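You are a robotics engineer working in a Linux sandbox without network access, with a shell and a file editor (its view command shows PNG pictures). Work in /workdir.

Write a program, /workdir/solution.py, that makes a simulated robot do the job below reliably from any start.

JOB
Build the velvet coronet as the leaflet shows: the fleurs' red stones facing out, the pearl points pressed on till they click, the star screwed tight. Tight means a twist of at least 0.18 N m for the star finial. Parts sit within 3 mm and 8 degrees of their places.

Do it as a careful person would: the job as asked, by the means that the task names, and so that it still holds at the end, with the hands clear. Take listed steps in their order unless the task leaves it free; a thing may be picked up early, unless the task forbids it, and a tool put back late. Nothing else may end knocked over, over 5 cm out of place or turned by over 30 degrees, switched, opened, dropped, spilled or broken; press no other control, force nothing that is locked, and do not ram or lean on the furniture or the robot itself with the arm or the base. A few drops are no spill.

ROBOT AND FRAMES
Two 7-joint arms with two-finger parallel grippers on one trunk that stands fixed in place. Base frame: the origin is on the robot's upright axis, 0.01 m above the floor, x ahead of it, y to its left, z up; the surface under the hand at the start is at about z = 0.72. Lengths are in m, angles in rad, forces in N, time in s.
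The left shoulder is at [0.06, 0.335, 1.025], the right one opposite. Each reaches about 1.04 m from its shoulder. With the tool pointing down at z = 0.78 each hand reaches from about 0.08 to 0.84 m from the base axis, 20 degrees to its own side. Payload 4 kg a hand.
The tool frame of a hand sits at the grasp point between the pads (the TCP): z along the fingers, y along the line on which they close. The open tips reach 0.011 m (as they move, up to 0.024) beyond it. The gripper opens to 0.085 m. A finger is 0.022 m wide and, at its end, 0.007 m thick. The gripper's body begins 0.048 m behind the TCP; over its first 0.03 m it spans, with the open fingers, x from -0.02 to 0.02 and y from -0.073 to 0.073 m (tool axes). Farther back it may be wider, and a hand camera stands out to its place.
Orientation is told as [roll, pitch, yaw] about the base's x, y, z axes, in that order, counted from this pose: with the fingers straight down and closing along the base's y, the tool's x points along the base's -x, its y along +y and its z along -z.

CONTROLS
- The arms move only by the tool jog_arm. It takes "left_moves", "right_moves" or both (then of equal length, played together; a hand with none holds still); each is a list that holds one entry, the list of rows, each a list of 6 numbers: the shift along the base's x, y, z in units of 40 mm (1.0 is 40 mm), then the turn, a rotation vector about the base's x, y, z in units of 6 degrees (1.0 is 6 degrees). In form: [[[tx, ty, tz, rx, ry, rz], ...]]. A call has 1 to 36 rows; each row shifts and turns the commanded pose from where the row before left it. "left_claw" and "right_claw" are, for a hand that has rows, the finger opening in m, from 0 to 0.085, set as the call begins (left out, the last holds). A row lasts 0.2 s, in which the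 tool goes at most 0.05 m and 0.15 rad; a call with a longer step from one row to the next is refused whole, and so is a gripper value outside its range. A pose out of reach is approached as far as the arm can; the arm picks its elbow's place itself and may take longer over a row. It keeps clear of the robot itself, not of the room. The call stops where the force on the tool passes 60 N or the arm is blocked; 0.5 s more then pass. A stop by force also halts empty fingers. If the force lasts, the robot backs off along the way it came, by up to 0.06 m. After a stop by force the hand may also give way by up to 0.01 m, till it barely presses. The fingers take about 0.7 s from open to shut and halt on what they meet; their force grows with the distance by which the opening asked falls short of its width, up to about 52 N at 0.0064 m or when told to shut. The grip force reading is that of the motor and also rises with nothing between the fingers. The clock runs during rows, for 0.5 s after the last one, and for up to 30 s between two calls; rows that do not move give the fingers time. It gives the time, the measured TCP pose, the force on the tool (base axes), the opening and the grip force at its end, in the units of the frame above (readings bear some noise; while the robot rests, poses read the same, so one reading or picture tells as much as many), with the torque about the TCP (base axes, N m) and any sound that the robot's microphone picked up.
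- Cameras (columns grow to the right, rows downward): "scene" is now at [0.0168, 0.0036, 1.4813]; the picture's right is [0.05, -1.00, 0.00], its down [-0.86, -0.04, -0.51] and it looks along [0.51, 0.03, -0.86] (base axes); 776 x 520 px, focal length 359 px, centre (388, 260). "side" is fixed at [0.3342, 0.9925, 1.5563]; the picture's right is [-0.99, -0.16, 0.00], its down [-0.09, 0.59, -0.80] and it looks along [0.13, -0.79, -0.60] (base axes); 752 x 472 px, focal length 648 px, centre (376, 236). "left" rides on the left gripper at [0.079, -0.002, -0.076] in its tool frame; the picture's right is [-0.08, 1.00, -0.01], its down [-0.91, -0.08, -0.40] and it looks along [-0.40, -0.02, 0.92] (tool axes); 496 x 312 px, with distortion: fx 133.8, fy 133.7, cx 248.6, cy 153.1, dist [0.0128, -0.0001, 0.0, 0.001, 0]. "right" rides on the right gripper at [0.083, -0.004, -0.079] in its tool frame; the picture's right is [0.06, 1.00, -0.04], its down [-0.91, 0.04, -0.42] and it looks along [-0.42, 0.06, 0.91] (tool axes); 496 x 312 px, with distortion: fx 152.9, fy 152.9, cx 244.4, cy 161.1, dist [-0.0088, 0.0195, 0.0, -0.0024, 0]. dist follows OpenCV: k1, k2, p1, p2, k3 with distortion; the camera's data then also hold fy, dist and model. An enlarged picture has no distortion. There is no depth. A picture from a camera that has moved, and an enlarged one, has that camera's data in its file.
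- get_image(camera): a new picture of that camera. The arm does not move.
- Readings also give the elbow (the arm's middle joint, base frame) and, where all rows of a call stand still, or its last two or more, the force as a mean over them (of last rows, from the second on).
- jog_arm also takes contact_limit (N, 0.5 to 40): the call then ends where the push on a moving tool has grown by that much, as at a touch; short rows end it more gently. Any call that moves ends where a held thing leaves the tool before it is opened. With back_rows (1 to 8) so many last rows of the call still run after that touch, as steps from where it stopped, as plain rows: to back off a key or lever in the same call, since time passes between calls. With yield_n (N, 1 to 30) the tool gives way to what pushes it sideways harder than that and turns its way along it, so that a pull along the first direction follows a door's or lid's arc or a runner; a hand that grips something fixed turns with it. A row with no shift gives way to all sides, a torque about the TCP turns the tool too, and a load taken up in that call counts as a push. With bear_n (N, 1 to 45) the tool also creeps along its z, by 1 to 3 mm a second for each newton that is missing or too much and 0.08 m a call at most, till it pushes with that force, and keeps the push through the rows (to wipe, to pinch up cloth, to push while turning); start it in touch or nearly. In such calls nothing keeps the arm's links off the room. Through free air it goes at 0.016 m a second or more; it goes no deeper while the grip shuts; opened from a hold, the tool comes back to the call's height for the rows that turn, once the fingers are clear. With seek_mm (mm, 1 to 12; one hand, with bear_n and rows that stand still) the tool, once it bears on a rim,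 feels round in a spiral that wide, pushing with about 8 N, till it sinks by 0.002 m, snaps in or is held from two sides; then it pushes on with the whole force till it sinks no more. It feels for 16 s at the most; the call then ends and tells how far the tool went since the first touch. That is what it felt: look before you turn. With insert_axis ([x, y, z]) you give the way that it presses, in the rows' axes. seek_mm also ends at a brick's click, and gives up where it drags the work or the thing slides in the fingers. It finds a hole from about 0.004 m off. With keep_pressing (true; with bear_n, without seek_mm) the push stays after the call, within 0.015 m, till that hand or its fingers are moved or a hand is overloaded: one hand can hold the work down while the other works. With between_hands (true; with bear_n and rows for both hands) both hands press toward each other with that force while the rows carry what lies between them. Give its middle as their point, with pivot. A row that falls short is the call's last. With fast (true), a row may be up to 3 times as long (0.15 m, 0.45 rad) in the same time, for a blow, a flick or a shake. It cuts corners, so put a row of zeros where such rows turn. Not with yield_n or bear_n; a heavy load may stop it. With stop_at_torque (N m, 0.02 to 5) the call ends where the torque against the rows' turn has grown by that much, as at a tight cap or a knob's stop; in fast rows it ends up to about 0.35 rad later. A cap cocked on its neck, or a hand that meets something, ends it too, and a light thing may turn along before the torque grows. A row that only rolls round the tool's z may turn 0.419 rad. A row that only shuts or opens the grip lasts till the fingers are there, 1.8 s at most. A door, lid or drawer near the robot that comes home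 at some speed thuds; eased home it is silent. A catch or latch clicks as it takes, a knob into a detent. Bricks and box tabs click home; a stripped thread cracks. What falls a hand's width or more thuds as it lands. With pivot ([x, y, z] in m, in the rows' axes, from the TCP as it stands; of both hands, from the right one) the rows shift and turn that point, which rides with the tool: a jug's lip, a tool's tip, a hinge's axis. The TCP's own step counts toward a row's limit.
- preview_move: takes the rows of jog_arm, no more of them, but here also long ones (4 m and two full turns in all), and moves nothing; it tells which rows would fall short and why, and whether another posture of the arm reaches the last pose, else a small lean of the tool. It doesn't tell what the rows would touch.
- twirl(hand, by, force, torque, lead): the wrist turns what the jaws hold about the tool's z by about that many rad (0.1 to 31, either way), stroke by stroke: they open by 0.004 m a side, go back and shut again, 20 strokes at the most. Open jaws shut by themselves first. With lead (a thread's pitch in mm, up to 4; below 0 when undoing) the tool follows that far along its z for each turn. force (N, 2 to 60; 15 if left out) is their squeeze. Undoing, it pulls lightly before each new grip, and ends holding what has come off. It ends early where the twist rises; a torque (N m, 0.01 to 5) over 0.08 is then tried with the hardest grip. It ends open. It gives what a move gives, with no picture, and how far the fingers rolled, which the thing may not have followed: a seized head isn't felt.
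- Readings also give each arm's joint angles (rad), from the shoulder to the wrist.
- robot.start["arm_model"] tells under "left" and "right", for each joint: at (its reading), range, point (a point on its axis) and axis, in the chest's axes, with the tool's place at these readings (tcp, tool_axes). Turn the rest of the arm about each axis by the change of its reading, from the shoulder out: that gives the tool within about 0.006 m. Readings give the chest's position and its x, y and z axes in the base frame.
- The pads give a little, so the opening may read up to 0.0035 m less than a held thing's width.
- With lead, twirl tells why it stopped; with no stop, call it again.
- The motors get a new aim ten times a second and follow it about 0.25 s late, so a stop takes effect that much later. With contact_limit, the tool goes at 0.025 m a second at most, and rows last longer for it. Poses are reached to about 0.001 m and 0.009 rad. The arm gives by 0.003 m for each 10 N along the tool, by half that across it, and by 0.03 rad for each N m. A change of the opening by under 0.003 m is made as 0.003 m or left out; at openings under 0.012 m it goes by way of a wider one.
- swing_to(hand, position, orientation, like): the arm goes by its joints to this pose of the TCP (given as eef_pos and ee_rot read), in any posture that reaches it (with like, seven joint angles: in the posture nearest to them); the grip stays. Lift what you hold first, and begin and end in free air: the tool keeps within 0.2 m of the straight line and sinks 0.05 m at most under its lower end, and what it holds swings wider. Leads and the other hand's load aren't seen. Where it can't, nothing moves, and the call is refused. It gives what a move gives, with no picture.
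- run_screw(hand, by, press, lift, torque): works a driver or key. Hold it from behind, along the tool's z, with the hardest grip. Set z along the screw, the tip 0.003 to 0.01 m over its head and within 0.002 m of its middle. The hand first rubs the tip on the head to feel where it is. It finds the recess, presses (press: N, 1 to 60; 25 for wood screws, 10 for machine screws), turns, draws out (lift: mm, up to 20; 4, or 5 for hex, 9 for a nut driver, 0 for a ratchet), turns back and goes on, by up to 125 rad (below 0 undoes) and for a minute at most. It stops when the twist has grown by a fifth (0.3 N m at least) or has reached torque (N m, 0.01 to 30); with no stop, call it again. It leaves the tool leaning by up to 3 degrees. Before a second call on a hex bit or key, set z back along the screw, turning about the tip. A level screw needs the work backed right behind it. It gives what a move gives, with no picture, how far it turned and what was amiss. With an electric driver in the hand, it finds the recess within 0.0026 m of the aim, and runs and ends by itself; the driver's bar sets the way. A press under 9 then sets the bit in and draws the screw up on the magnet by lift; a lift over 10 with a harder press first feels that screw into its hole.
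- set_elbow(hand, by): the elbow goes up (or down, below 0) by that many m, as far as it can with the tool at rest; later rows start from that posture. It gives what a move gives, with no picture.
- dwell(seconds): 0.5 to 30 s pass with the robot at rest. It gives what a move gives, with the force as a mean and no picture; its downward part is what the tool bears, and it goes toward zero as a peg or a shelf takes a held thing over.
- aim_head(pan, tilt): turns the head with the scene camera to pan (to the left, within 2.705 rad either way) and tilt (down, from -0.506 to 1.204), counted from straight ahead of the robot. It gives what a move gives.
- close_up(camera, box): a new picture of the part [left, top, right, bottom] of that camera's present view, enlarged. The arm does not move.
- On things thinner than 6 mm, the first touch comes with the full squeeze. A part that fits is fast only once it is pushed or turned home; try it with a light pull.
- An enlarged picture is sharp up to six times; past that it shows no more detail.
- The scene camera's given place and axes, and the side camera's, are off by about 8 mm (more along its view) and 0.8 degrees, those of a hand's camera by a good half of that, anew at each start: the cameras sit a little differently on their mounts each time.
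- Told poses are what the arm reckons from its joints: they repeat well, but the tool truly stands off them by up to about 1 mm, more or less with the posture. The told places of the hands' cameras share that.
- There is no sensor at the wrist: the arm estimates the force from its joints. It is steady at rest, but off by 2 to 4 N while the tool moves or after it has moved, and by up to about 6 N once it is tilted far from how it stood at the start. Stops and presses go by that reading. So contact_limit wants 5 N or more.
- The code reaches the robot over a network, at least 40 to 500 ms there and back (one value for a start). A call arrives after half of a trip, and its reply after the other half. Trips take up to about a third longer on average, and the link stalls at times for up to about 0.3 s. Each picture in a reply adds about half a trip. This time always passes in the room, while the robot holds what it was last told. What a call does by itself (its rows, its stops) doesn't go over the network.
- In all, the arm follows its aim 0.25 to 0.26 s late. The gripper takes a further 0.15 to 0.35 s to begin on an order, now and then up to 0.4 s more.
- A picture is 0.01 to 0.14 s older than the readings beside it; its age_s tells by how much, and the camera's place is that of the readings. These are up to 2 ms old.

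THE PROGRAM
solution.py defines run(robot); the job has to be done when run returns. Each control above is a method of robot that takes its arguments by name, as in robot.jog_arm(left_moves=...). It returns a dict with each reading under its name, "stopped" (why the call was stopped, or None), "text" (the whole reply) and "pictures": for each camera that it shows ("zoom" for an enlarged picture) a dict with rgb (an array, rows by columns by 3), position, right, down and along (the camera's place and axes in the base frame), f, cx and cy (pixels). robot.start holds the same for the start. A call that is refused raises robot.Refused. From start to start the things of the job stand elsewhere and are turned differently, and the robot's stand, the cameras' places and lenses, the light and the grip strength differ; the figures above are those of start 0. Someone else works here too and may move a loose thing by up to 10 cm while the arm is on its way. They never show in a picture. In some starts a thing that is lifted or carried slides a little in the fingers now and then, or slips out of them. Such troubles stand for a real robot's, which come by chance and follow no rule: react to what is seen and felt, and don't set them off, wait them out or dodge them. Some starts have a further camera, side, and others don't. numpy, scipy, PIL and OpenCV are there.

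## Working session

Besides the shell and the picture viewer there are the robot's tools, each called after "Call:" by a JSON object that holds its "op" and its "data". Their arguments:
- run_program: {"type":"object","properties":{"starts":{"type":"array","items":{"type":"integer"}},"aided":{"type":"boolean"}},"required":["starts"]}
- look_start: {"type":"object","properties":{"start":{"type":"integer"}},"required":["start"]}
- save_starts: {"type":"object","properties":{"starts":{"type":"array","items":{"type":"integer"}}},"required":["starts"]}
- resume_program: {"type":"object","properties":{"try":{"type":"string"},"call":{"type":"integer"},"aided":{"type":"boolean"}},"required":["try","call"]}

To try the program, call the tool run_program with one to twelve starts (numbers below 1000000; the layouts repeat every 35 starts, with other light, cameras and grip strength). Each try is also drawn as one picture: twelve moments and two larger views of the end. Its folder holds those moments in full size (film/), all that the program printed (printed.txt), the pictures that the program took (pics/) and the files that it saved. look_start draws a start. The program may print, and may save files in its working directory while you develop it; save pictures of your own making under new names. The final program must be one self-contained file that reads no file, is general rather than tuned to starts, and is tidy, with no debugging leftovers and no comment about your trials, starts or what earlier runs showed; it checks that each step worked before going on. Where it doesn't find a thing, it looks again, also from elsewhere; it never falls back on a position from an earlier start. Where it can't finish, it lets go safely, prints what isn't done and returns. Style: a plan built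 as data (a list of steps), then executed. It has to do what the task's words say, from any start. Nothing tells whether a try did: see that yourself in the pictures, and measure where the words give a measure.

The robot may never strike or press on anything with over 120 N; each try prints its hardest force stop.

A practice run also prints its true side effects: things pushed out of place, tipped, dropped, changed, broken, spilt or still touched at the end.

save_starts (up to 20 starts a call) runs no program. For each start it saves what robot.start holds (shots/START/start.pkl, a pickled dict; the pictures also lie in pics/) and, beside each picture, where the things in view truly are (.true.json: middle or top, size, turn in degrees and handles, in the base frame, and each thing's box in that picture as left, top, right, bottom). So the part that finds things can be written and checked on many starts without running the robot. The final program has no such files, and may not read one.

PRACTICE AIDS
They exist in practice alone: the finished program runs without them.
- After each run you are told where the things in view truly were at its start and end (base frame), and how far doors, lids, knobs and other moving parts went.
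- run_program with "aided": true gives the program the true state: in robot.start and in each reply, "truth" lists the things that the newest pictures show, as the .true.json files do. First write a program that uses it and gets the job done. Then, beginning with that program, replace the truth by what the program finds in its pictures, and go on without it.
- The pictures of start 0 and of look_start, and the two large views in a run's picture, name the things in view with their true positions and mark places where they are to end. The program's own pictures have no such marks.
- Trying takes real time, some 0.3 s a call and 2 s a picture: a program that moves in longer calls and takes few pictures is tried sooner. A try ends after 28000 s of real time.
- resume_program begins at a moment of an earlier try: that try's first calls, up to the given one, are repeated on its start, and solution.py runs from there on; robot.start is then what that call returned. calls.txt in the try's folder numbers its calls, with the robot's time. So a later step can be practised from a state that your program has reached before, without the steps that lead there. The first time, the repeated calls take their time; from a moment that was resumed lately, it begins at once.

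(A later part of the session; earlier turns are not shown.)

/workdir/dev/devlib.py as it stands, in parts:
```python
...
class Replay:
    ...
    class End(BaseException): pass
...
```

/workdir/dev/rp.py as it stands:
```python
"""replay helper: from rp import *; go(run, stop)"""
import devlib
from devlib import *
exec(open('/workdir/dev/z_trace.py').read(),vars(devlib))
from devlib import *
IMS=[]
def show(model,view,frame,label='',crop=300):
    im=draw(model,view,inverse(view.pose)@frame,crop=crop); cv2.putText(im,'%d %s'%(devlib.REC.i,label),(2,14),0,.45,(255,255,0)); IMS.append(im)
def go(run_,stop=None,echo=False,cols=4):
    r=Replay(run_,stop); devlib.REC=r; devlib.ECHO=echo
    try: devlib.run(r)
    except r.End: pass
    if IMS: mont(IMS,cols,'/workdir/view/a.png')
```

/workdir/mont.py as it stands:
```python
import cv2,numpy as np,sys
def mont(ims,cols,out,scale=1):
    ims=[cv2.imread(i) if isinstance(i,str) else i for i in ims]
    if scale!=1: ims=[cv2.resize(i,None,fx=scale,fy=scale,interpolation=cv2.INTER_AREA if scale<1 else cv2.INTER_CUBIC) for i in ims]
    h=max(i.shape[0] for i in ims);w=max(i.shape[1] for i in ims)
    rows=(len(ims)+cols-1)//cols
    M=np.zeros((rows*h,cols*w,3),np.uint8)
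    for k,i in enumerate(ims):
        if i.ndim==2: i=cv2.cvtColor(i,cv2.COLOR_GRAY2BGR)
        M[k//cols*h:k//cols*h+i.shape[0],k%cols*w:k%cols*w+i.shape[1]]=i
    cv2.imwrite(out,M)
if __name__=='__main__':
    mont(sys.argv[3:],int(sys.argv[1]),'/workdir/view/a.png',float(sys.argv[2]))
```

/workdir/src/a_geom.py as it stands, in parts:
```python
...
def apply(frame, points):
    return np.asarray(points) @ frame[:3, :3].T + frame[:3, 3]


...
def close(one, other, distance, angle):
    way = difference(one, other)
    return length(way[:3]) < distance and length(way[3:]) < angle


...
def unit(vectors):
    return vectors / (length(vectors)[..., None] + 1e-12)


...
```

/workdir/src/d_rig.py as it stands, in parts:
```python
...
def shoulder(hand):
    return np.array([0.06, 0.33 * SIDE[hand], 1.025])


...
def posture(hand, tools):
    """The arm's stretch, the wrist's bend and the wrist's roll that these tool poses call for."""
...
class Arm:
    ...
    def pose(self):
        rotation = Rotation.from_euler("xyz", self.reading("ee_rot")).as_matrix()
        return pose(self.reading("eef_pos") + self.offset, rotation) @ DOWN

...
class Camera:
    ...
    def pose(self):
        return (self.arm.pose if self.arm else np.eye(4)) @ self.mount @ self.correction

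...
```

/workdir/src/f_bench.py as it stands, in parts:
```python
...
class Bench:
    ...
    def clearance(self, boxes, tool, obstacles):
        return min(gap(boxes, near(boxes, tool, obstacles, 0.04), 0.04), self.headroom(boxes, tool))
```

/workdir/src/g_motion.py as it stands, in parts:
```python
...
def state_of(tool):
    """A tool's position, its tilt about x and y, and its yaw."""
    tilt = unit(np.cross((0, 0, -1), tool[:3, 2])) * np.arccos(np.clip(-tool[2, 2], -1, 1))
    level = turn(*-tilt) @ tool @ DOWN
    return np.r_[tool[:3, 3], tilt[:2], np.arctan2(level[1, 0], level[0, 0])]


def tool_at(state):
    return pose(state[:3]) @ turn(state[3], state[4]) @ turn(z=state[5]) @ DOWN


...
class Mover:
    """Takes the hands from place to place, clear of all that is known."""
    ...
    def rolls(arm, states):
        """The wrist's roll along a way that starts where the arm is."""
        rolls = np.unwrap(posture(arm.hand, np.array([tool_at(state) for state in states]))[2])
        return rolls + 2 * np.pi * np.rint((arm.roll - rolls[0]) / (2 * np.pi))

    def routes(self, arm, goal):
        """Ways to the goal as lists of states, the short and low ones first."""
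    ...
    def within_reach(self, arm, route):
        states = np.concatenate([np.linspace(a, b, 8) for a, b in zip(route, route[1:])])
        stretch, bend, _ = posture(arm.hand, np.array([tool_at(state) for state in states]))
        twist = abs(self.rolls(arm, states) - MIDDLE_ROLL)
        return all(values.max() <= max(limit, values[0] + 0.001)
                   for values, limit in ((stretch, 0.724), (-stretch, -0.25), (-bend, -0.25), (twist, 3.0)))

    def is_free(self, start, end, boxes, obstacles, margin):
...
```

Call:
{"op": "resume_program", "data": {"try": "015_start1", "call": 227}}

```text
start 1: the program ran to its end; ended at 552 s after 10 calls; force stops 0; side effects: coronet pearl is still touched; picture: runs/019_start1/film.png
truly, at the start (base frame, m): coronet band middle [0.554, 0.046, 0.814], turned -80.0 degrees; velvet dome middle [0.448, 0.243, 0.777], turned -80.0 degrees; silver arch middle [0.555, 0.262, 0.782], turned -80.0 degrees; gold arch middle [0.615, 0.272, 0.785], turned -80.0 degrees; gold fleur middle [0.472, -0.094, 0.77], turned 92.0 degrees; gold fleur middle [0.545, -0.103, 0.771], turned 100.0 degrees; gold fleur middle [0.612, -0.091, 0.771], turned 100.0 degrees; gold fleur middle [0.679, -0.08, 0.771], turned 100.0 degrees; gold collar middle [0.492, -0.201, 0.745], turned -161.0 degrees; blue orb middle [0.662, -0.279, 0.745], turned 12.0 degrees; pearl point middle [0.48, -0.304, 0.739], turned 14.0 degrees; pearl point middle [0.444, -0.195, 0.744], turned -152.0 degrees; pearl point middle [0.622, -0.149, 0.757], turned -80.0 degrees; pearl point middle [0.607, -0.291, 0.739], turned -169.0 degrees; star finial middle [0.726, -0.248, 0.742], turned -166.0 degrees; coronet board middle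 [0.554, 0.046, 0.744], turned -80.0 degrees
truly, at the end (base frame, m): coronet band middle [0.554, 0.046, 0.814], turned -80.0 degrees; velvet dome middle [0.448, 0.243, 0.777], turned -80.0 degrees; silver arch middle [0.555, 0.262, 0.782], turned -80.0 degrees; gold arch middle [0.615, 0.272, 0.785], turned -80.0 degrees; gold fleur middle [0.568, -0.026, 0.796], turned -80.0 degrees; gold fleur middle [0.541, 0.117, 0.796], turned 99.0 degrees; gold fleur middle [0.626, 0.059, 0.796], turned 9.0 degrees; gold fleur middle [0.484, 0.033, 0.796], turned -171.0 degrees; gold collar middle [0.492, -0.201, 0.745], turned -161.0 degrees; blue orb middle [0.662, -0.279, 0.745], turned 12.0 degrees; pearl point middle [0.48, -0.304, 0.739], turned 14.0 degrees; pearl point middle [0.496, 0.086, 0.799], turned 153.0 degrees; pearl point middle [0.613, 0.005, 0.799], turned 79.0 degrees; pearl point middle [0.595, 0.104, 0.799], turned -122.0 degrees; star finial middle [0.726, -0.248, 0.742], turned -167.0 degrees; coronet board middle [0.554, 0.046, 0.744], turned -80.0 degrees
cmd (0.0 0.0 5.0 0.0) at (0.5 0.5 14.9) F (2.1 -2.4 0.5) Tz 0.11 row 6  
cmd (0.0 0.0 0.0 0.0) at (0.6 0.7 14.5) F (-1.4 -1.6 6.8) Tz 0.06  
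cmd (-5.3 0.8 -5.0 0.0) at (-2.7 1.6 14.2) F (2.9 -2.6 11.5) Tz 0.06  
cmd (-2.4 -0.8 -10.0 0.0) at (0.5 1.2 14.3) F (-1.3 -1.2 18.8) Tz 0.1  
cmd (-6.4 -0.8 -15.0 0.0) at (-2.4 3.1 13.6) F (0.5 -3.1 23.2) Tz 0.05  
cmd (-5.9 -5.0 -20.0 0.0) at (-2.5 1.7 13.4) F (-1.1 -0.8 31.2) Tz -0.1  
cmd (-6.2 -6.1 -25.0 0.0) at (-0.8 -0.4 13.1) F (-1.7 -4.3 37.2) Tz 0.06  snap
0.0
```

```bash
cd /workdir && cat > dev/r3.py <<'E'
from rp import *
_route=Mover.route
def route(M,arm,goal,opening):
    try: return _route(M,arm,goal,opening)
    except Trouble:
        boxes, obstacles = M.boxes(arm, opening), M.obstacles(arm)
        print('call',devlib.REC.i,arm.hand,'from',state_of(arm.aim),'to',state_of(goal),'clear',[M.bench.clearance(boxes,t,obstacles) for t in (arm.aim,goal)])
        print('posture',np.array(posture(arm.hand,arm.aim)),arm.roll,np.array(posture(arm.hand,goal)))
        R=M.routes(arm,goal); print(len(R),'reach',sum(M.within_reach(arm,r) for r in R),'free',sum(all(M.is_free(a,b,boxes,obstacles,.003) for a,b in zip(r,r[1:])) for r in R))
        for r in (R[0],R[-1]):
            st=np.concatenate([np.linspace(a,b,4) for a,b in zip(r,r[1:])]); p=posture(arm.hand,np.array([tool_at(s) for s in st])); print(p[0],p[1],M.rolls(arm,st),sep='\n')
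        raise Replay.End()
Mover.route=route
go(sys.argv[1])
E
export OMP_NUM_THREADS=1; (cd dev; python3 r3.py 015_start7 > /tmp/a1 2>&1 & python3 r3.py 015_start9 >/tmp/a0 2>&1; wait); cat /tmp/a1 /tmp/a0
```

```text
call 197 left from [ 0.493 -0.132  0.84  -0.685 -0.667  1.598] to [ 0.49   0.13   0.842 -0.001 -0.004 -2.113] clear [0.03999999910593033, 0.014959689229726791]
posture [ 0.381  0.783 -1.77 ] 2.639 [ 0.49   0.911 -1.938]
113 reach 2 free 80
[0.381 0.394 0.437 0.49 ]
[0.783 0.361 0.502 0.911]
[ 4.513  2.272  0.651 -1.938]
[0.381 0.386 0.406 0.439 0.439 0.425 0.429 0.425 0.425 0.425 0.425 0.425 0.425 0.473 0.528 0.588 0.588 0.547 0.514 0.49 ]
[0.783 0.623 0.482 0.42  0.42  0.63  1.037 1.407 1.407 1.407 1.407 1.407 1.407 1.397 1.426 1.494 1.494 1.286 1.091 0.911]
[ 4.513  4.683  5.     5.506  5.506  6.454  6.828  7.042  7.042  4.09   1.139 -1.813 -1.813 -1.819 -1.8   -1.761 -1.761 -1.809 -1.865 -1.938]
call 164 left from [ 0.321 -0.129  0.804  0.107 -0.1   -0.492] to [ 0.423  0.303  0.837 -0.928 -0.249 -1.303] clear [0.019160998985171318, 0.025738012045621872]
posture [0.55  1.058 2.03 ] 1.95 [ 0.368  0.717 -0.577]
134 reach 0 free 101
[0.55  0.358 0.276 0.368]
[1.058 0.417 0.146 0.717]
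[ 2.03   2.066 -0.316 -0.577]
[0.55  0.571 0.605 0.649 0.649 0.667 0.689 0.715 0.715 0.715 0.715 0.715 0.715 0.551 0.444 0.432 0.432 0.397 0.374 0.368]
[1.058 1.246 1.46  1.705 1.705 1.714 1.754 1.85  1.85  1.85  1.85  1.85  1.85  1.148 0.919 1.213 1.213 1.032 0.86  0.717]
[2.03  2.115 2.196 2.28  2.28  2.405 2.53  2.663 2.663 2.934 3.204 3.474 3.474 3.603 4.355 5.103 5.103 5.287 5.489 5.706]
```

```bash
cd /workdir && grep -n "swing_to\|set_elbow\|PARKING_JOINTS" src/*; cat > dev/k2.py <<'E'
from devlib import *
rows=[]
for run in sys.argv[1:]:
    st,log=pickle.load(open(f'/workdir/runs/{run}/rec.pkl','rb'))
    last=None
    for i,(n,a,r) in enumerate([l[:3] for l in log]):
        if n!='jog_arm' or isinstance(r,str): continue
        h='left' if 'left_moves' in a else 'right'
        T=pose(r[h+'_eef_pos'],Rotation.from_euler('xyz',r[h+'_ee_rot']).as_matrix())@DOWN
        if last is not None and close(T,last,.06,.1): continue
        last=T
        s,b,ro=posture(h,T); J=np.array(r[h+'_joint angles'])
        ahead=unit(apply(T,(0,0,-WRIST))-shoulder(h)); out=unit(np.cross((0,0,SIDE[h]),ahead)); up=np.cross(ahead,out)*SIDE[h]; e=r[h+'_elbow']-shoulder(h)
        sw=np.degrees(np.arctan2(e@out,e@up)); dr=(J[6]-ro+np.pi)%(2*np.pi)-np.pi
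        rows.append((sw,J[5]-b,dr))
        if abs(dr)>.5 or abs(sw-25)>32: print(run[4:],i+1,h[0],state_of(T).round(2),'st %.2f bend %.2f roll %.2f sw %.0f'%(s,b,ro,sw),J.round(2))
print(len(rows),np.percentile(rows,[1,10,50,90,99],axis=0))
E
cd dev; python3 k2.py 015_start0 015_start1 015_start7 015_start9; python3 - <<'E'
import pickle
st=pickle.load(open('/workdir/shots/0/start.pkl','rb')); m=st['arm_model']['left']; print(m)
E
```

```text
src/g_motion.py:5:PARKING_JOINTS = [-0.8, 0.3, -0.8, 1.6, 0.2, 1.5, 1.2]
src/h_setup.py:11:        rig.call("swing_to", hand=hand, position=spot.tolist(), orientation=[0, 0, yaw], like=PARKING_JOINTS)
start0 16 l [ 0.53  0.06  0.97 -0.28 -0.28 -1.57] st 0.48 bend 0.72 roll -2.46 sw 0 [ 0.47  0.37  0.04  1.74 -0.23  0.68 -1.85]
start0 29 r [ 0.32  0.06  0.9  -0.28 -0.28  2.36] st 0.53 bend 1.36 roll -2.51 sw -9 [ 1.4   0.64  0.28  1.55  0.23  1.12 -2.06]
start0 43 r [ 0.38 -0.07  0.82  0.07  0.51  3.01] st 0.53 bend 1.20 roll -0.80 sw -11 [ 0.64  0.82  0.29  1.56 -0.48  1.3  -0.27]
start0 66 l [ 0.45 -0.09  0.83 -0.1  -0.51  2.95] st 0.46 bend 0.81 roll -1.91 sw -13 [ 1.26  0.72  0.37  1.81  0.42  0.32 -1.2 ]
start0 183 r [ 0.47 -0.23  0.82 -0.   -0.   -1.57] st 0.44 bend 0.79 roll 0.76 sw -0 [ 0.26  0.57  0.04  1.9  -0.03  0.67  1.37]
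start0 185 r [ 0.54 -0.26  0.82  0.   -0.   -2.35] st 0.50 bend 0.89 roll 0.18 sw -8 [ 0.3   0.68  0.26  1.68 -0.23  0.8   0.86]
start0 187 r [ 0.54 -0.16  0.81  0.    0.   -2.98] st 0.52 bend 0.90 roll -0.63 sw -16 [ 0.6   0.76  0.44  1.62 -0.4   0.85  0.16]
start0 189 r [ 0.54 -0.16  0.77 -0.   -0.01 -2.81] st 0.51 bend 0.81 roll -0.51 sw -13 [ 0.55  0.82  0.36  1.65 -0.38  0.74  0.32]
start0 192 r [0.54 0.1  0.83 0.   0.   2.68] st 0.65 bend 1.23 roll -1.43 sw -26 [ 0.96  1.01  0.58  1.   -0.52  1.25 -0.91]
start0 198 r [ 0.54  0.1   0.82 -0.01  0.01  2.68] st 0.65 bend 1.25 roll -1.43 sw -27 [ 0.95  1.04  0.57  0.97 -0.52  1.26 -0.92]
start0 212 r [ 0.28 -0.04  0.81 -0.   -0.   -3.14] st 0.37 bend 0.68 roll -1.62 sw -12 [ 1.25  0.53  0.45  2.12 -0.41  0.58 -0.49]
start0 216 r [ 0.35 -0.09  0.79 -0.02  0.   -1.5 ] st 0.39 bend 0.69 roll 0.23 sw 1 [0.7  0.57 0.   2.07 0.03 0.52 0.92]
start0 221 r [ 0.45 -0.18  0.82  0.43  0.43  2.36] st 0.52 bend 1.12 roll -0.93 sw -14 [ 0.26  0.84  0.36  1.59 -0.68  1.33 -0.38]
start0 222 l [ 0.4  -0.12  0.86 -0.68 -0.68  1.57] st 0.31 bend 1.02 roll -1.82 sw 20 [ 0.7   0.78 -0.47  2.3  -0.48 -0.96  1.21]
start0 225 l [ 0.42 -0.14  0.83 -0.7  -0.64  1.45] st 0.34 bend 0.94 roll -1.71 sw 19 [ 0.68  0.84 -0.42  2.2  -0.38 -0.88  1.29]
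start0 227 r [ 0.45 -0.18  0.82  0.44  0.43  2.36] st 0.52 bend 1.12 roll -0.93 sw -14 [ 0.26  0.84  0.36  1.59 -0.68  1.33 -0.38]
start0 230 l [ 0.44  0.12  0.83 -0.    0.   -3.08] st 0.45 bend 0.84 roll -1.11 sw -29 [ 1.06  0.69  0.84  1.87 -0.66  0.88  0.04]
start0 236 l [ 0.44  0.12  0.82 -0.02 -0.01 -3.08] st 0.44 bend 0.78 roll -1.13 sw -28 [ 1.04  0.7   0.81  1.9  -0.7   0.83  0.08]
start0 244 l [ 0.34 -0.19  0.82  0.   -0.    1.57] st 0.61 bend 1.10 roll 0.18 sw -17 [ 1.27  0.91  0.41  1.23 -0.36  1.07  0.74]
start0 246 l [ 0.42 -0.17  0.82 -0.    0.    2.36] st 0.62 bend 1.14 roll -0.45 sw -26 [ 1.2   0.98  0.58  1.15 -0.53  1.15  0.17]
start0 249 r [ 0.42 -0.26  0.79 -0.13  0.03 -1.78] st 0.39 bend 0.78 roll 0.29 sw -0 [0.32 0.6  0.04 2.05 0.18 0.56 0.93]
start0 255 l [ 0.4  -0.12  0.86 -0.67 -0.68 -0.78] st 0.32 bend 1.01 roll 0.56 sw -14 [ 1.34  0.72  0.4   2.31 -0.08 -0.76  2.84]
start0 263 l [0.42 0.01 0.83 0.44 0.29 2.16] st 0.64 bend 1.67 roll -0.06 sw -31 [ 1.06  1.07  0.66  1.06 -0.35  1.64  0.51]
start0 270 l [0.42 0.01 0.82 0.43 0.3  2.16] st 0.64 bend 1.65 roll -0.06 sw -31 [ 1.04  1.09  0.65  1.06 -0.36  1.63  0.5 ]
start0 278 l [ 0.47  0.38  0.89 -0.   -0.    2.35] st 0.44 bend 0.93 roll 0.42 sw -22 [ 0.44  0.52  0.81  1.9  -0.48  0.92  1.39]
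start0 280 l [ 0.35  0.34  0.89 -0.    0.    1.57] st 0.34 bend 0.81 roll 1.00 sw -9 [ 0.53  0.25  0.67  2.24 -0.24  0.73  1.89]
start0 282 l [0.45 0.28 0.85 0.01 0.   0.02] st 0.42 bend 0.84 roll 2.42 sw 2 [ 0.1   0.46 -0.04  1.97  0.04  0.72  2.95]
start0 308 l [ 0.45  0.23  0.9   0.   -0.    2.36] st 0.44 bend 0.97 roll 0.04 sw -1 [ 0.34  0.38  0.11  1.88 -0.05  0.88  0.58]
start0 310 l [ 0.55  0.23  0.87 -0.    0.   -1.76] st 0.52 bend 1.01 roll -2.00 sw -22 [ 0.6   0.69  0.64  1.61 -0.47  1.   -1.19]
start0 336 l [ 0.61  0.21  0.87  0.    0.   -1.76] st 0.58 bend 1.14 roll -1.92 sw -27 [ 0.56  0.82  0.68  1.35 -0.52  1.16 -1.21]
start0 341 l [0.45 0.07 0.92 0.   0.   2.94] st 0.52 bend 1.12 roll -0.79 sw -9 [ 0.82  0.51  0.33  1.62 -0.18  1.05 -0.23]
start0 347 l [ 0.45  0.07  0.91 -0.01 -0.05  2.94] st 0.50 bend 1.03 roll -0.85 sw -9 [ 0.84  0.49  0.34  1.69 -0.17  0.95 -0.25]
start0 348 l [ 0.45  0.07  0.85 -0.01 -0.06  2.94] st 0.48 bend 0.88 roll -0.93 sw -8 [ 0.81  0.58  0.3   1.77 -0.2   0.77 -0.22]
start0 382 l [ 0.42 -0.2   0.8   0.   -0.01 -2.35] st 0.65 bend 1.19 roll -2.02 sw -21 [ 1.16  1.06  0.46  0.99 -0.42  1.18 -1.54]
start0 387 l [ 0.48  0.06  0.92 -0.    0.   -2.3 ] st 0.54 bend 1.15 roll -1.77 sw -17 [ 0.89  0.6   0.54  1.51 -0.33  1.12 -1.13]
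start0 393 l [ 0.48  0.06  0.91 -0.   -0.01 -2.3 ] st 0.54 bend 1.12 roll -1.79 sw -17 [ 0.9   0.61  0.53  1.54 -0.34  1.08 -1.13]
start0 401 l [ 0.41 -0.26  0.81 -0.   -0.   -3.14] st 0.69 bend 1.34 roll -1.21 sw -14 [ 1.13  1.14  0.32  0.71 -0.3   1.32 -0.92]
start0 410 l [ 0.36  0.08  0.81  0.   -0.    2.34] st 0.40 bend 0.71 roll -0.56 sw -7 [ 0.9   0.56  0.28  2.03 -0.26  0.59  0.35]
start0 411 l [ 0.45  0.22  0.78 -0.49  0.49 -2.35] st 0.53 bend 1.13 roll -0.79 sw -20 [ 0.2   0.98  0.46  1.58 -0.76  1.4  -0.17]
start0 415 l [ 0.45  0.32  0.82 -0.    0.    2.35] st 0.41 bend 0.74 roll 0.14 sw -8 [ 0.25  0.55  0.31  2.   -0.28  0.63  1.03]
start0 417 l [0.37 0.29 0.82 0.   0.   1.58] st 0.33 bend 0.64 roll 0.64 sw -2 [ 0.22  0.42  0.11  2.25 -0.1   0.47  1.53]
start0 432 l [0.43 0.33 0.82 0.   0.   0.78] st 0.39 bend 0.72 roll 1.69 sw 3 [-0.04  0.51 -0.07  2.06  0.07  0.57  2.29]
start0 441 l [ 0.46  0.28  0.82 -0.55  0.56 -2.36] st 0.57 bend 1.41 roll -0.71 sw -24 [ 0.09  1.02  0.53  1.4  -0.71  1.66 -0.13]
start0 442 r [ 0.42  0.24  0.86  0.56 -0.55 -0.78] st 0.46 bend 0.62 roll -0.41 sw -22 [ 1.5   0.79  0.59  1.83  0.69 -0.18  0.42]
start0 447 l [ 0.46  0.29  0.82 -0.56  0.56 -2.36] st 0.57 bend 1.41 roll -0.71 sw -24 [ 0.08  1.02  0.53  1.4  -0.71  1.66 -0.13]
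start0 451 l [ 0.42  0.23  0.93 -0.4   0.    0.78] st 0.40 bend 0.81 roll 2.24 sw -3 [ 0.1   0.31  0.21  2.02 -0.58  0.96  2.83]
start0 465 r [ 0.49  0.06  0.91  0.   -0.01  1.47] st 0.61 bend 1.25 roll -2.71 sw -21 [ 1.01  0.78  0.55  1.22 -0.39  1.24 -2.15]
start0 472 r [ 0.49  0.06  0.91  0.   -0.    1.27] st 0.61 bend 1.25 roll -2.90 sw -26 [ 1.06  0.8   0.65  1.23 -0.47  1.27 -2.29]
start0 479 r [ 0.49  0.06  0.91  0.   -0.    1.22] st 0.61 bend 1.25 roll -2.96 sw -28 [ 1.08  0.81  0.69  1.23 -0.5   1.27 -2.32]
start0 486 r [ 0.49  0.06  0.91  0.   -0.    1.19] st 0.61 bend 1.25 roll -2.99 sw -31 [ 1.11  0.82  0.76  1.23 -0.56  1.29 -2.32]
start0 493 r [ 0.49  0.06  0.91  0.   -0.    1.16] st 0.61 bend 1.25 roll -3.01 sw -33 [ 1.13  0.83  0.8   1.23 -0.59  1.3  -2.33]
start0 500 r [ 0.49  0.06  0.91  0.   -0.    1.13] st 0.61 bend 1.25 roll -3.05 sw -35 [ 1.14  0.84  0.84  1.23 -0.61  1.31 -2.34]
start0 507 r [ 0.49  0.06  0.91  0.   -0.    1.13] st 0.61 bend 1.24 roll -3.05 sw -36 [ 1.15  0.85  0.86  1.23 -0.63  1.32 -2.33]
start0 514 r [ 0.48  0.06  0.91  0.   -0.    1.1 ] st 0.61 bend 1.24 roll -3.08 sw -38 [ 1.17  0.87  0.91  1.24 -0.66  1.33 -2.34]
start0 521 r [ 0.49  0.06  0.91  0.   -0.    1.09] st 0.61 bend 1.25 roll -3.09 sw -41 [ 1.18  0.88  0.95  1.23 -0.7   1.35 -2.33]
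start0 525 r [ 0.48  0.06  0.95  0.   -0.   -2.06] st 0.62 bend 1.34 roll 0.07 sw -8 [ 0.86  0.71  0.23  1.16 -0.16  1.29  0.45]
start0 528 r [ 0.48  0.06  0.91  0.   -0.    2.14] st 0.61 bend 1.24 roll -2.04 sw -30 [ 1.1   0.82  0.73  1.23 -0.53  1.27 -1.39]
start0 542 r [ 0.49  0.06  0.91  0.01 -0.    1.17] st 0.61 bend 1.24 roll -3.01 sw -40 [ 1.18  0.88  0.95  1.24 -0.7   1.35 -2.25]
start0 543 r [ 0.49  0.06  0.91  0.01 -0.    1.  ] st 0.61 bend 1.24 roll 3.10 sw -42 [ 1.19  0.89  0.98  1.24 -0.73  1.36 -2.41]
start0 544 r [ 0.49  0.06  0.91  0.01 -0.    0.82] st 0.61 bend 1.24 roll 2.93 sw -45 [ 1.21  0.91  1.04  1.24 -0.77  1.38 -2.56]
start0 545 r [ 0.49  0.06  0.91  0.01 -0.    0.65] st 0.61 bend 1.24 roll 2.75 sw -47 [ 1.22  0.92  1.06  1.24 -0.79  1.4  -2.72]
start0 546 r [ 0.49  0.06  0.91  0.01 -0.    0.47] st 0.61 bend 1.24 roll 2.58 sw -48 [ 1.23  0.94  1.1   1.24 -0.82  1.41 -2.88]
start0 547 r [ 0.49  0.06  0.91  0.01 -0.01  0.3 ] st 0.61 bend 1.24 roll 2.40 sw -50 [ 1.24  0.95  1.13  1.24 -0.84  1.42 -3.04]
start0 548 r [ 0.49  0.06  0.91  0.   -0.    0.12] st 0.61 bend 1.24 roll 2.22 sw -79 [ 1.31  1.18  1.6   1.25 -1.21  1.71 -3.05]
start0 552 r [ 0.48  0.06  0.95 -0.   -0.   -1.02] st 0.62 bend 1.34 roll 1.10 sw -38 [ 1.16  0.83  0.92  1.17 -0.63  1.42  1.79]
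start0 553 r [ 0.48  0.06  0.95 -0.   -0.    0.12] st 0.62 bend 1.34 roll 2.25 sw -26 [ 1.06  0.77  0.67  1.16 -0.46  1.36  2.82]
start0 556 r [ 0.49  0.06  0.91 -0.   -0.   -0.01] st 0.61 bend 1.25 roll 2.10 sw -27 [ 1.07  0.81  0.68  1.23 -0.5   1.27  2.73]
start0 563 r [ 0.49  0.06  0.91  0.   -0.    2.22] st 0.61 bend 1.24 roll -1.96 sw -68 [ 1.3   1.09  1.43  1.25 -1.08  1.59 -1.  ]
start0 567 r [ 0.48  0.06  0.95 -0.   -0.   -0.93] st 0.62 bend 1.34 roll 1.20 sw -37 [ 1.15  0.82  0.89  1.17 -0.61  1.42  1.87]
start0 570 r [ 0.48  0.06  0.91  0.   -0.   -1.12] st 0.61 bend 1.24 roll 0.98 sw -38 [ 1.17  0.87  0.91  1.24 -0.67  1.33  1.73]
start0 584 r [ 0.49  0.06  0.91  0.01 -0.   -2.25] st 0.61 bend 1.23 roll -0.14 sw -49 [ 1.23  0.94  1.1   1.24 -0.82  1.41  0.69]
start0 598 r [ 0.49  0.06  0.91  0.   -0.01  2.43] st 0.61 bend 1.24 roll -1.74 sw -23 [ 1.03  0.79  0.59  1.23 -0.43  1.24 -1.15]
start0 599 r [ 0.49  0.06  0.91  0.   -0.    2.26] st 0.61 bend 1.24 roll -1.92 sw -25 [ 1.04  0.8   0.62  1.23 -0.46  1.25 -1.31]
start0 600 r [ 0.49  0.06  0.91  0.   -0.    2.09] st 0.61 bend 1.24 roll -2.09 sw -26 [ 1.06  0.8   0.66  1.23 -0.48  1.26 -1.46]
start0 601 r [ 0.49  0.06  0.91  0.   -0.01  1.91] st 0.61 bend 1.24 roll -2.27 sw -28 [ 1.08  0.81  0.7   1.23 -0.51  1.26 -1.62]
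start0 602 r [ 0.49  0.06  0.91  0.01 -0.    1.73] st 0.61 bend 1.24 roll -2.44 sw -31 [ 1.11  0.83  0.76  1.23 -0.56  1.28 -1.77]
start0 603 r [ 0.49  0.06  0.91  0.   -0.    1.56] st 0.61 bend 1.24 roll -2.61 sw -33 [ 1.12  0.84  0.8   1.24 -0.59  1.29 -1.92]
start0 604 r [ 0.49  0.06  0.91  0.01 -0.01  1.39] st 0.61 bend 1.23 roll -2.79 sw -35 [ 1.14  0.84  0.83  1.24 -0.61  1.3  -2.08]
start0 618 r [ 0.49  0.06  0.91 -0.    0.   -2.24] st 0.61 bend 1.25 roll -0.13 sw -7 [ 0.85  0.75  0.22  1.21 -0.16  1.2   0.27]
start0 625 r [ 0.49  0.06  0.91  0.01 -0.   -2.61] st 0.61 bend 1.23 roll -0.50 sw -10 [ 0.88  0.74  0.28  1.23 -0.21  1.19 -0.06]
start0 683 l [ 0.42  0.23  0.93 -0.4   0.    0.79] st 0.41 bend 0.81 roll 2.23 sw -3 [ 0.09  0.31  0.2   2.01 -0.57  0.95  2.82]
start0 690 l [ 0.61  0.27  0.96 -0.29  0.28  2.36] st 0.68 bend 1.71 roll 0.62 sw -20 [ 0.12  0.91  0.47  0.82 -0.59  1.8   0.99]
start0 719 l [ 0.62  0.27  0.96 -0.28  0.29  2.36] st 0.68 bend 1.72 roll 0.62 sw -19 [ 0.12  0.92  0.45  0.8  -0.58  1.81  0.97]
start0 726 l [ 0.62  0.27  0.96 -0.28  0.29  2.36] st 0.68 bend 1.73 roll 0.62 sw -20 [ 0.12  0.92  0.46  0.8  -0.59  1.82  0.97]
start0 733 l [ 0.61  0.24  0.96 -0.28  0.29  2.36] st 0.68 bend 1.71 roll 0.58 sw -21 [ 0.18  0.92  0.48  0.82 -0.61  1.8   0.94]
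start0 740 l [ 0.62  0.24  0.96 -0.28  0.28  2.35] st 0.68 bend 1.70 roll 0.58 sw -21 [ 0.19  0.92  0.5   0.82 -0.62  1.8   0.95]
start0 747 l [ 0.61  0.24  0.96 -0.28  0.28  2.36] st 0.68 bend 1.69 roll 0.58 sw -21 [ 0.18  0.91  0.48  0.83 -0.61  1.79  0.94]
start1 65 l [ 0.58 -0.1   0.84  0.09 -0.51 -2.97] st 0.59 bend 1.03 roll -1.72 sw -13 [ 1.05  0.91  0.33  1.29  0.29  0.72 -1.24]
start1 141 l [ 0.43  0.15  0.91 -0.4   0.   -2.36] st 0.41 bend 0.68 roll -1.14 sw 5 [ 0.04  0.37 -0.15  2.   -0.49  0.77 -0.61]
start1 168 r [ 0.54 -0.22  0.81  0.   -0.    3.14] st 0.51 bend 0.89 roll -0.69 sw -7 [ 0.35  0.71  0.21  1.65 -0.2   0.8  -0.06]
start1 170 r [ 0.59 -0.29  0.8   0.01 -0.02 -2.95] st 0.53 bend 0.89 roll -0.31 sw -4 [ 0.14  0.78  0.14  1.54 -0.14  0.8   0.24]
start1 176 l [ 0.48 -0.12  0.88 -0.65 -0.64 -0.55] st 0.37 bend 0.67 roll 0.51 sw -5 [ 0.96  0.65  0.18  2.13  0.09 -0.53  2.72]
start1 177 l [ 0.48 -0.15  0.87 -0.68 -0.68 -0.79] st 0.38 bend 0.75 roll 0.69 sw -14 [ 1.15  0.74  0.39  2.09  0.16 -0.61  2.76]
start1 185 l [ 0.57  0.05  0.92 -0.14 -0.15  3.02] st 0.56 bend 0.96 roll -0.71 sw -23 [ 0.84  0.68  0.65  1.44 -0.57  1.    0.05]
start1 186 l [ 0.59  0.1   0.85  0.   -0.   -2.18] st 0.59 bend 1.12 roll -1.69 sw -37 [ 0.81  0.93  0.85  1.3  -0.7   1.21 -0.88]
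start1 192 l [ 0.59  0.1   0.84 -0.    0.   -2.18] st 0.59 bend 1.10 roll -1.69 sw -38 [ 0.81  0.96  0.86  1.31 -0.73  1.2  -0.87]
start1 202 l [ 0.34 -0.2   0.82  0.    0.    2.36] st 0.61 bend 1.11 roll -0.60 sw -19 [ 1.3   0.92  0.46  1.22 -0.41  1.1  -0.02]
start1 204 l [ 0.44 -0.1   0.82 -0.    0.    2.36] st 0.58 bend 1.06 roll -0.39 sw -19 [ 1.07  0.87  0.45  1.33 -0.4   1.03  0.23]
start1 211 l [ 0.51 -0.17  0.83 -0.62 -0.61 -0.79] st 0.43 bend 0.61 roll 0.81 sw -21 [ 1.21  0.86  0.52  1.93  0.41 -0.51  2.44]
start1 217 l [ 0.51 -0.17  0.83 -0.62 -0.61 -0.79] st 0.43 bend 0.61 roll 0.81 sw -21 [ 1.21  0.86  0.52  1.93  0.41 -0.51  2.43]
start1 322 r [ 0.42 -0.23  0.82 -0.    0.    3.14] st 0.38 bend 0.70 roll -0.96 sw 2 [ 0.25  0.51 -0.03  2.08  0.03  0.56 -0.3 ]
start1 324 r [ 0.42 -0.37  0.81  0.    0.    3.14] st 0.37 bend 0.68 roll -0.59 sw 3 [-0.16  0.49 -0.05  2.12  0.05  0.53  0.07]
start1 365 l [ 0.47  0.13  0.89 -0.   -0.   -2.36] st 0.48 bend 1.00 roll -1.68 sw -3 [ 0.55  0.5   0.15  1.74 -0.09  0.91 -1.15]
start1 367 l [ 0.34  0.26  0.89 -0.   -0.   -2.36] st 0.34 bend 0.83 roll -1.63 sw -1 [ 0.4   0.19  0.18  2.23 -0.05  0.72 -0.96]
start1 454 l [ 0.47  0.21  0.92 -0.28 -0.29  0.79] st 0.37 bend 0.47 roll 1.79 sw 6 [-0.13  0.28 -0.26  2.1  -0.39  0.47  2.56]
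start1 480 l [ 0.48  0.21  0.93 -0.4   0.   -3.14] st 0.46 bend 0.87 roll -0.17 sw -0 [ 0.04  0.42  0.07  1.82 -0.52  0.98  0.33]
start1 529 l [ 0.49 -0.15  0.87 -0.68 -0.68  0.79] st 0.39 bend 0.75 roll -0.88 sw 14 [ 0.64  0.76 -0.33  2.06 -0.35 -0.67  1.98]
start1 537 l [ 0.55  0.04  0.94 -0.    0.    1.82] st 0.61 bend 1.31 roll 0.51 sw -24 [ 0.84  0.74  0.63  1.22 -0.43  1.32  1.09]
start1 543 l [ 0.55  0.05  0.93 -0.03  0.    1.79] st 0.60 bend 1.26 roll 0.55 sw -23 [ 0.83  0.73  0.61  1.26 -0.44  1.27  1.14]
start1 545 l [ 0.55  0.05  0.93 -0.    0.02  0.3 ] st 0.61 bend 1.30 roll 2.03 sw -8 [ 0.65  0.72  0.25  1.21 -0.18  1.25  2.44]
start1 549 l [ 0.55  0.04  0.97 -0.   -0.   -2.83] st 0.62 bend 1.37 roll -1.12 sw -39 [ 0.98  0.8   0.97  1.19 -0.64  1.46 -0.42]
start1 556 l [ 0.55  0.04  0.97 -0.   -0.   -3.05] st 0.62 bend 1.36 roll -0.90 sw -36 [ 0.96  0.78  0.91  1.19 -0.59  1.44 -0.22]
start1 563 l [ 0.55  0.04  0.97 -0.   -0.   -3.1 ] st 0.62 bend 1.37 roll -0.84 sw -33 [ 0.93  0.76  0.84  1.18 -0.55  1.42 -0.2 ]
start1 570 l [ 0.55  0.05  0.97 -0.    0.   -3.12] st 0.62 bend 1.37 roll -0.82 sw -31 [ 0.91  0.75  0.8   1.18 -0.52  1.41 -0.19]
start1 577 l [ 0.55  0.05  0.97 -0.    0.    3.14] st 0.62 bend 1.37 roll -0.80 sw -29 [ 0.9   0.74  0.76  1.19 -0.49  1.4  -0.19]
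start1 584 l [0.55 0.05 0.97 0.   0.   3.11] st 0.62 bend 1.37 roll -0.77 sw -27 [ 0.87  0.73  0.7   1.18 -0.45  1.39 -0.19]
start1 591 l [ 0.55  0.05  0.96 -0.    0.    3.1 ] st 0.62 bend 1.36 roll -0.76 sw -25 [ 0.86  0.72  0.67  1.18 -0.43  1.37 -0.19]
start1 598 l [ 0.55  0.05  0.96 -0.   -0.    3.08] st 0.62 bend 1.36 roll -0.74 sw -23 [ 0.83  0.71  0.62  1.19 -0.4   1.36 -0.19]
start1 605 l [ 0.55  0.05  0.96  0.   -0.    3.06] st 0.62 bend 1.36 roll -0.72 sw -21 [ 0.81  0.7   0.57  1.18 -0.36  1.35 -0.2 ]
start1 612 l [ 0.55  0.05  0.96 -0.   -0.    3.02] st 0.62 bend 1.36 roll -0.69 sw -18 [ 0.78  0.69  0.5   1.18 -0.32  1.34 -0.19]
start1 619 l [ 0.55  0.05  0.96 -0.   -0.    2.99] st 0.61 bend 1.35 roll -0.66 sw -16 [ 0.76  0.69  0.45  1.19 -0.29  1.33 -0.18]
start1 626 l [ 0.55  0.05  0.96 -0.    0.    2.98] st 0.62 bend 1.35 roll -0.64 sw -14 [ 0.73  0.68  0.39  1.18 -0.26  1.32 -0.19]
start1 633 l [ 0.55  0.05  0.96  0.   -0.    2.97] st 0.61 bend 1.35 roll -0.63 sw -11 [ 0.7   0.68  0.33  1.19 -0.21  1.31 -0.2 ]
start1 636 l [ 0.55  0.05  0.92 -0.   -0.    2.68] st 0.60 bend 1.25 roll -0.36 sw -9 [ 0.66  0.7   0.26  1.26 -0.18  1.2   0.07]
start1 878 l [ 0.54  0.05  0.95 -0.01 -0.02 -1.99] st 0.60 bend 1.29 roll -1.97 sw -16 [ 0.76  0.67  0.45  1.25 -0.3   1.26 -1.46]
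start1 885 l [ 0.55  0.05  0.95  0.02 -0.02 -2.11] st 0.61 bend 1.32 roll -1.87 sw -16 [ 0.77  0.69  0.44  1.22 -0.25  1.28 -1.38]
start7 14 l [ 0.51  0.05  0.97 -0.28 -0.28 -1.57] st 0.47 bend 0.70 roll -2.53 sw -2 [ 0.59  0.36  0.15  1.77 -0.29  0.65 -1.84]
start7 38 l [ 0.39 -0.01  0.85 -0.   -0.   -3.14] st 0.50 bend 0.94 roll -1.26 sw -6 [ 0.94  0.61  0.21  1.69 -0.16  0.85 -0.67]
start7 40 l [ 0.39 -0.17  0.85 -0.   -0.   -3.14] st 0.61 bend 1.16 roll -1.29 sw -7 [ 1.08  0.84  0.2   1.2  -0.17  1.11 -0.87]
start7 48 r [ 0.43 -0.17  0.87  0.28  0.28 -3.14] st 0.47 bend 1.00 roll -0.37 sw -5 [ 0.28  0.58  0.18  1.77 -0.46  1.1   0.16]
start7 75 l [ 0.32 -0.03  0.85 -0.    0.    3.14] st 0.47 bend 0.90 roll -1.43 sw -6 [ 1.09  0.56  0.22  1.79 -0.17  0.81 -0.78]
start7 83 r [ 0.42 -0.14  0.87  0.4   0.   -0.79] st 0.39 bend 0.56 roll 2.00 sw 6 [ 0.04  0.44 -0.19  2.06 -0.54  0.65  2.58]
start7 98 l [ 0.43 -0.07  0.85 -0.   -0.   -2.36] st 0.55 bend 1.04 roll -1.98 sw -13 [ 1.04  0.74  0.37  1.46 -0.3   0.99 -1.37]
start7 101 r [ 0.5  -0.08  0.83  0.13 -0.51 -2.89] st 0.36 bend 0.62 roll -1.96 sw -10 [ 0.91  0.57  0.36  2.15 -0.02 -0.04 -0.38]
start7 106 r [ 0.43  0.14  0.85  0.13 -0.51 -2.9 ] st 0.49 bend 0.86 roll -1.81 sw -20 [ 1.45  0.73  0.56  1.72  0.04  0.4  -0.87]
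start7 107 l [ 0.39  0.3   0.87 -0.28  0.28 -3.14] st 0.44 bend 1.04 roll -0.15 sw -13 [ 0.19  0.54  0.47  1.92 -0.48  1.15  0.55]
start7 112 r [ 0.43  0.14  0.84  0.14 -0.53 -2.9 ] st 0.48 bend 0.85 roll -1.90 sw -21 [ 1.47  0.76  0.58  1.75  0.04  0.34 -0.9 ]
start7 120 l [ 0.6   0.04  0.85 -0.    0.    2.35] st 0.62 bend 1.20 roll 0.02 sw -13 [ 0.64  0.88  0.33  1.14 -0.28  1.16  0.48]
start7 122 l [ 0.49 -0.06  0.85 -0.   -0.    2.36] st 0.60 bend 1.13 roll -0.27 sw -14 [ 0.92  0.82  0.35  1.27 -0.29  1.09  0.24]
start7 129 l [0.39 0.04 0.85 0.5  0.12 1.82] st 0.57 bend 1.53 roll 0.07 sw -14 [1.06 0.86 0.35 1.37 0.   1.4  0.56]
start7 130 r [ 0.54 -0.24  0.92  0.4   0.   -2.36] st 0.52 bend 0.98 roll 0.69 sw -17 [ 0.27  0.59  0.54  1.62 -0.74  1.21  1.34]
start7 135 l [0.39 0.04 0.84 0.48 0.11 1.8 ] st 0.57 bend 1.48 roll 0.07 sw -13 [1.06 0.85 0.34 1.41 0.   1.34 0.56]
start7 143 r [ 0.68 -0.17  0.83 -0.   -0.   -1.57] st 0.64 bend 1.22 roll 1.07 sw -22 [ 0.45  0.99  0.49  1.03 -0.43  1.21  1.56]
start7 145 r [ 0.53 -0.17  0.83  0.    0.   -1.57] st 0.51 bend 0.93 roll 0.81 sw -18 [ 0.62  0.72  0.5   1.64 -0.42  0.89  1.61]
start7 147 r [ 0.61 -0.11  0.82 -0.   -0.   -1.37] st 0.60 bend 1.08 roll 1.06 sw -19 [ 0.61  0.9   0.45  1.27 -0.4   1.05  1.66]
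start7 149 r [ 0.61 -0.11  0.78  0.01  0.   -1.26] st 0.59 bend 1.00 roll 1.16 sw -17 [ 0.58  0.95  0.39  1.3  -0.39  0.97  1.77]
start7 152 r [ 0.51  0.03  0.84  0.   -0.    3.12] st 0.59 bend 1.11 roll -1.02 sw -38 [ 1.09  0.94  0.87  1.31 -0.72  1.21 -0.2 ]
start7 153 l [ 0.31  0.14  0.92 -0.4   0.    1.57] st 0.31 bend 0.55 roll 1.06 sw -4 [ 0.76  0.13  0.55  2.33 -0.71  0.74  1.89]
start7 158 r [ 0.51  0.03  0.83 -0.01 -0.    3.12] st 0.59 bend 1.09 roll -1.03 sw -38 [ 1.09  0.96  0.86  1.31 -0.72  1.19 -0.2 ]
start7 180 r [ 0.5  -0.37  0.81 -0.    0.    3.14] st 0.46 bend 0.80 roll -0.48 sw -29 [ 0.44  0.75  0.8   1.85 -0.7   0.85  0.71]
start7 182 r [ 0.5  -0.22  0.81 -0.    0.    3.14] st 0.47 bend 0.82 roll -0.78 sw -30 [ 0.75  0.77  0.82  1.81 -0.71  0.88  0.4 ]
start7 184 r [ 0.56 -0.31  0.79  0.04 -0.02 -1.98] st 0.50 bend 0.81 roll 0.69 sw -17 [ 0.29  0.78  0.45  1.67 -0.51  0.8   1.57]
start7 190 l [ 0.47 -0.11  0.86 -0.68 -0.68  1.57] st 0.35 bend 0.83 roll -1.73 sw -48 [ 1.56  1.02  1.09  2.22 -2.57  0.95  2.82]
start9 16 l [ 0.54  0.06  0.97 -0.28 -0.28 -1.57] st 0.49 bend 0.72 roll -2.45 sw -1 [ 0.5   0.4   0.08  1.7  -0.26  0.68 -1.83]
start9 64 r [ 0.43 -0.17  0.89  0.28  0.28  3.14] st 0.48 bend 1.07 roll -0.38 sw -6 [ 0.31  0.56  0.23  1.74 -0.47  1.17  0.15]
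start9 82 r [ 0.48 -0.08  0.87 -0.   -0.   -2.36] st 0.51 bend 1.00 roll -0.19 sw -4 [ 0.65  0.59  0.17  1.64 -0.12  0.92  0.35]
start9 97 l [ 0.41  0.25  0.92 -0.   -0.4   0.79] st 0.31 bend 0.65 roll 1.03 sw 4 [-0.12  0.11 -0.47  2.32  0.48  0.39  1.6 ]
start9 114 l [ 0.37 -0.04  0.85 -0.    0.01 -2.99] st 0.50 bend 0.96 roll -1.47 sw -2 [ 0.94  0.62  0.1   1.66 -0.08  0.87 -0.96]
start9 119 l [ 0.49  0.15  0.87 -0.   -0.    3.07] st 0.49 bend 0.96 roll -0.79 sw -1 [ 0.45  0.56  0.07  1.71 -0.05  0.87 -0.29]
start9 120 r [ 0.43 -0.1   0.88  0.4  -0.    3.14] st 0.41 bend 0.58 roll -0.49 sw 1 [ 0.31  0.44  0.02  1.99 -0.63  0.7   0.2 ]
start9 135 l [ 0.4  -0.07  0.87 -0.    0.   -2.36] st 0.55 bend 1.07 roll -2.02 sw -9 [ 1.01  0.69  0.27  1.47 -0.2   1.01 -1.48]
572 [[-47.22   -1.146  -0.257]
 [-22.843  -0.097  -0.049]
 [  3.306  -0.046   0.323]
 [ 31.106   0.081   0.69 ]
 [ 48.664   0.218   1.755]]
{'at': [0.02147, 0.55833, -0.63879, 1.28666, 0.32585, 1.4001, 2.49966], 'range': [[-3.05433, 3.05433], [-2.19911, 2.19911], [-3.05433, 3.05433], [0.03491, 2.53073], [-3.05433, 3.05433], [-2.04204, 2.04204], [-3.05433, 3.05433]], 'point': [[0.06, 0.33, -0.1284], [0.0601, 0.3354, 0.0], [0.1717, 0.3394, 0.1784], [0.2798, 0.3319, 0.3589], [0.4411, 0.204, 0.3253], [0.5246, 0.1415, 0.3073], [0.5244, 0.1413, 0.1398]], 'axis': [[0.0, 0.0, -1.0], [0.0214, 0.9998, 0.0], [0.5297, -0.0113, 0.8481], [0.5228, 0.7918, -0.3159], [0.7897, -0.5894, -0.1705], [0.5981, 0.8014, -0.0005], [-0.0008, 0.0, -1.0]], 'slides': [False, False, False, False, False, False, False], 'tcp': [0.5243, 0.1413, -0.0022], 'tool_axes': [[-1.0, -0.0008, 0.0008], [-0.0008, 1.0, 0.0], [-0.0008, 0.0, -1.0]]}
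```

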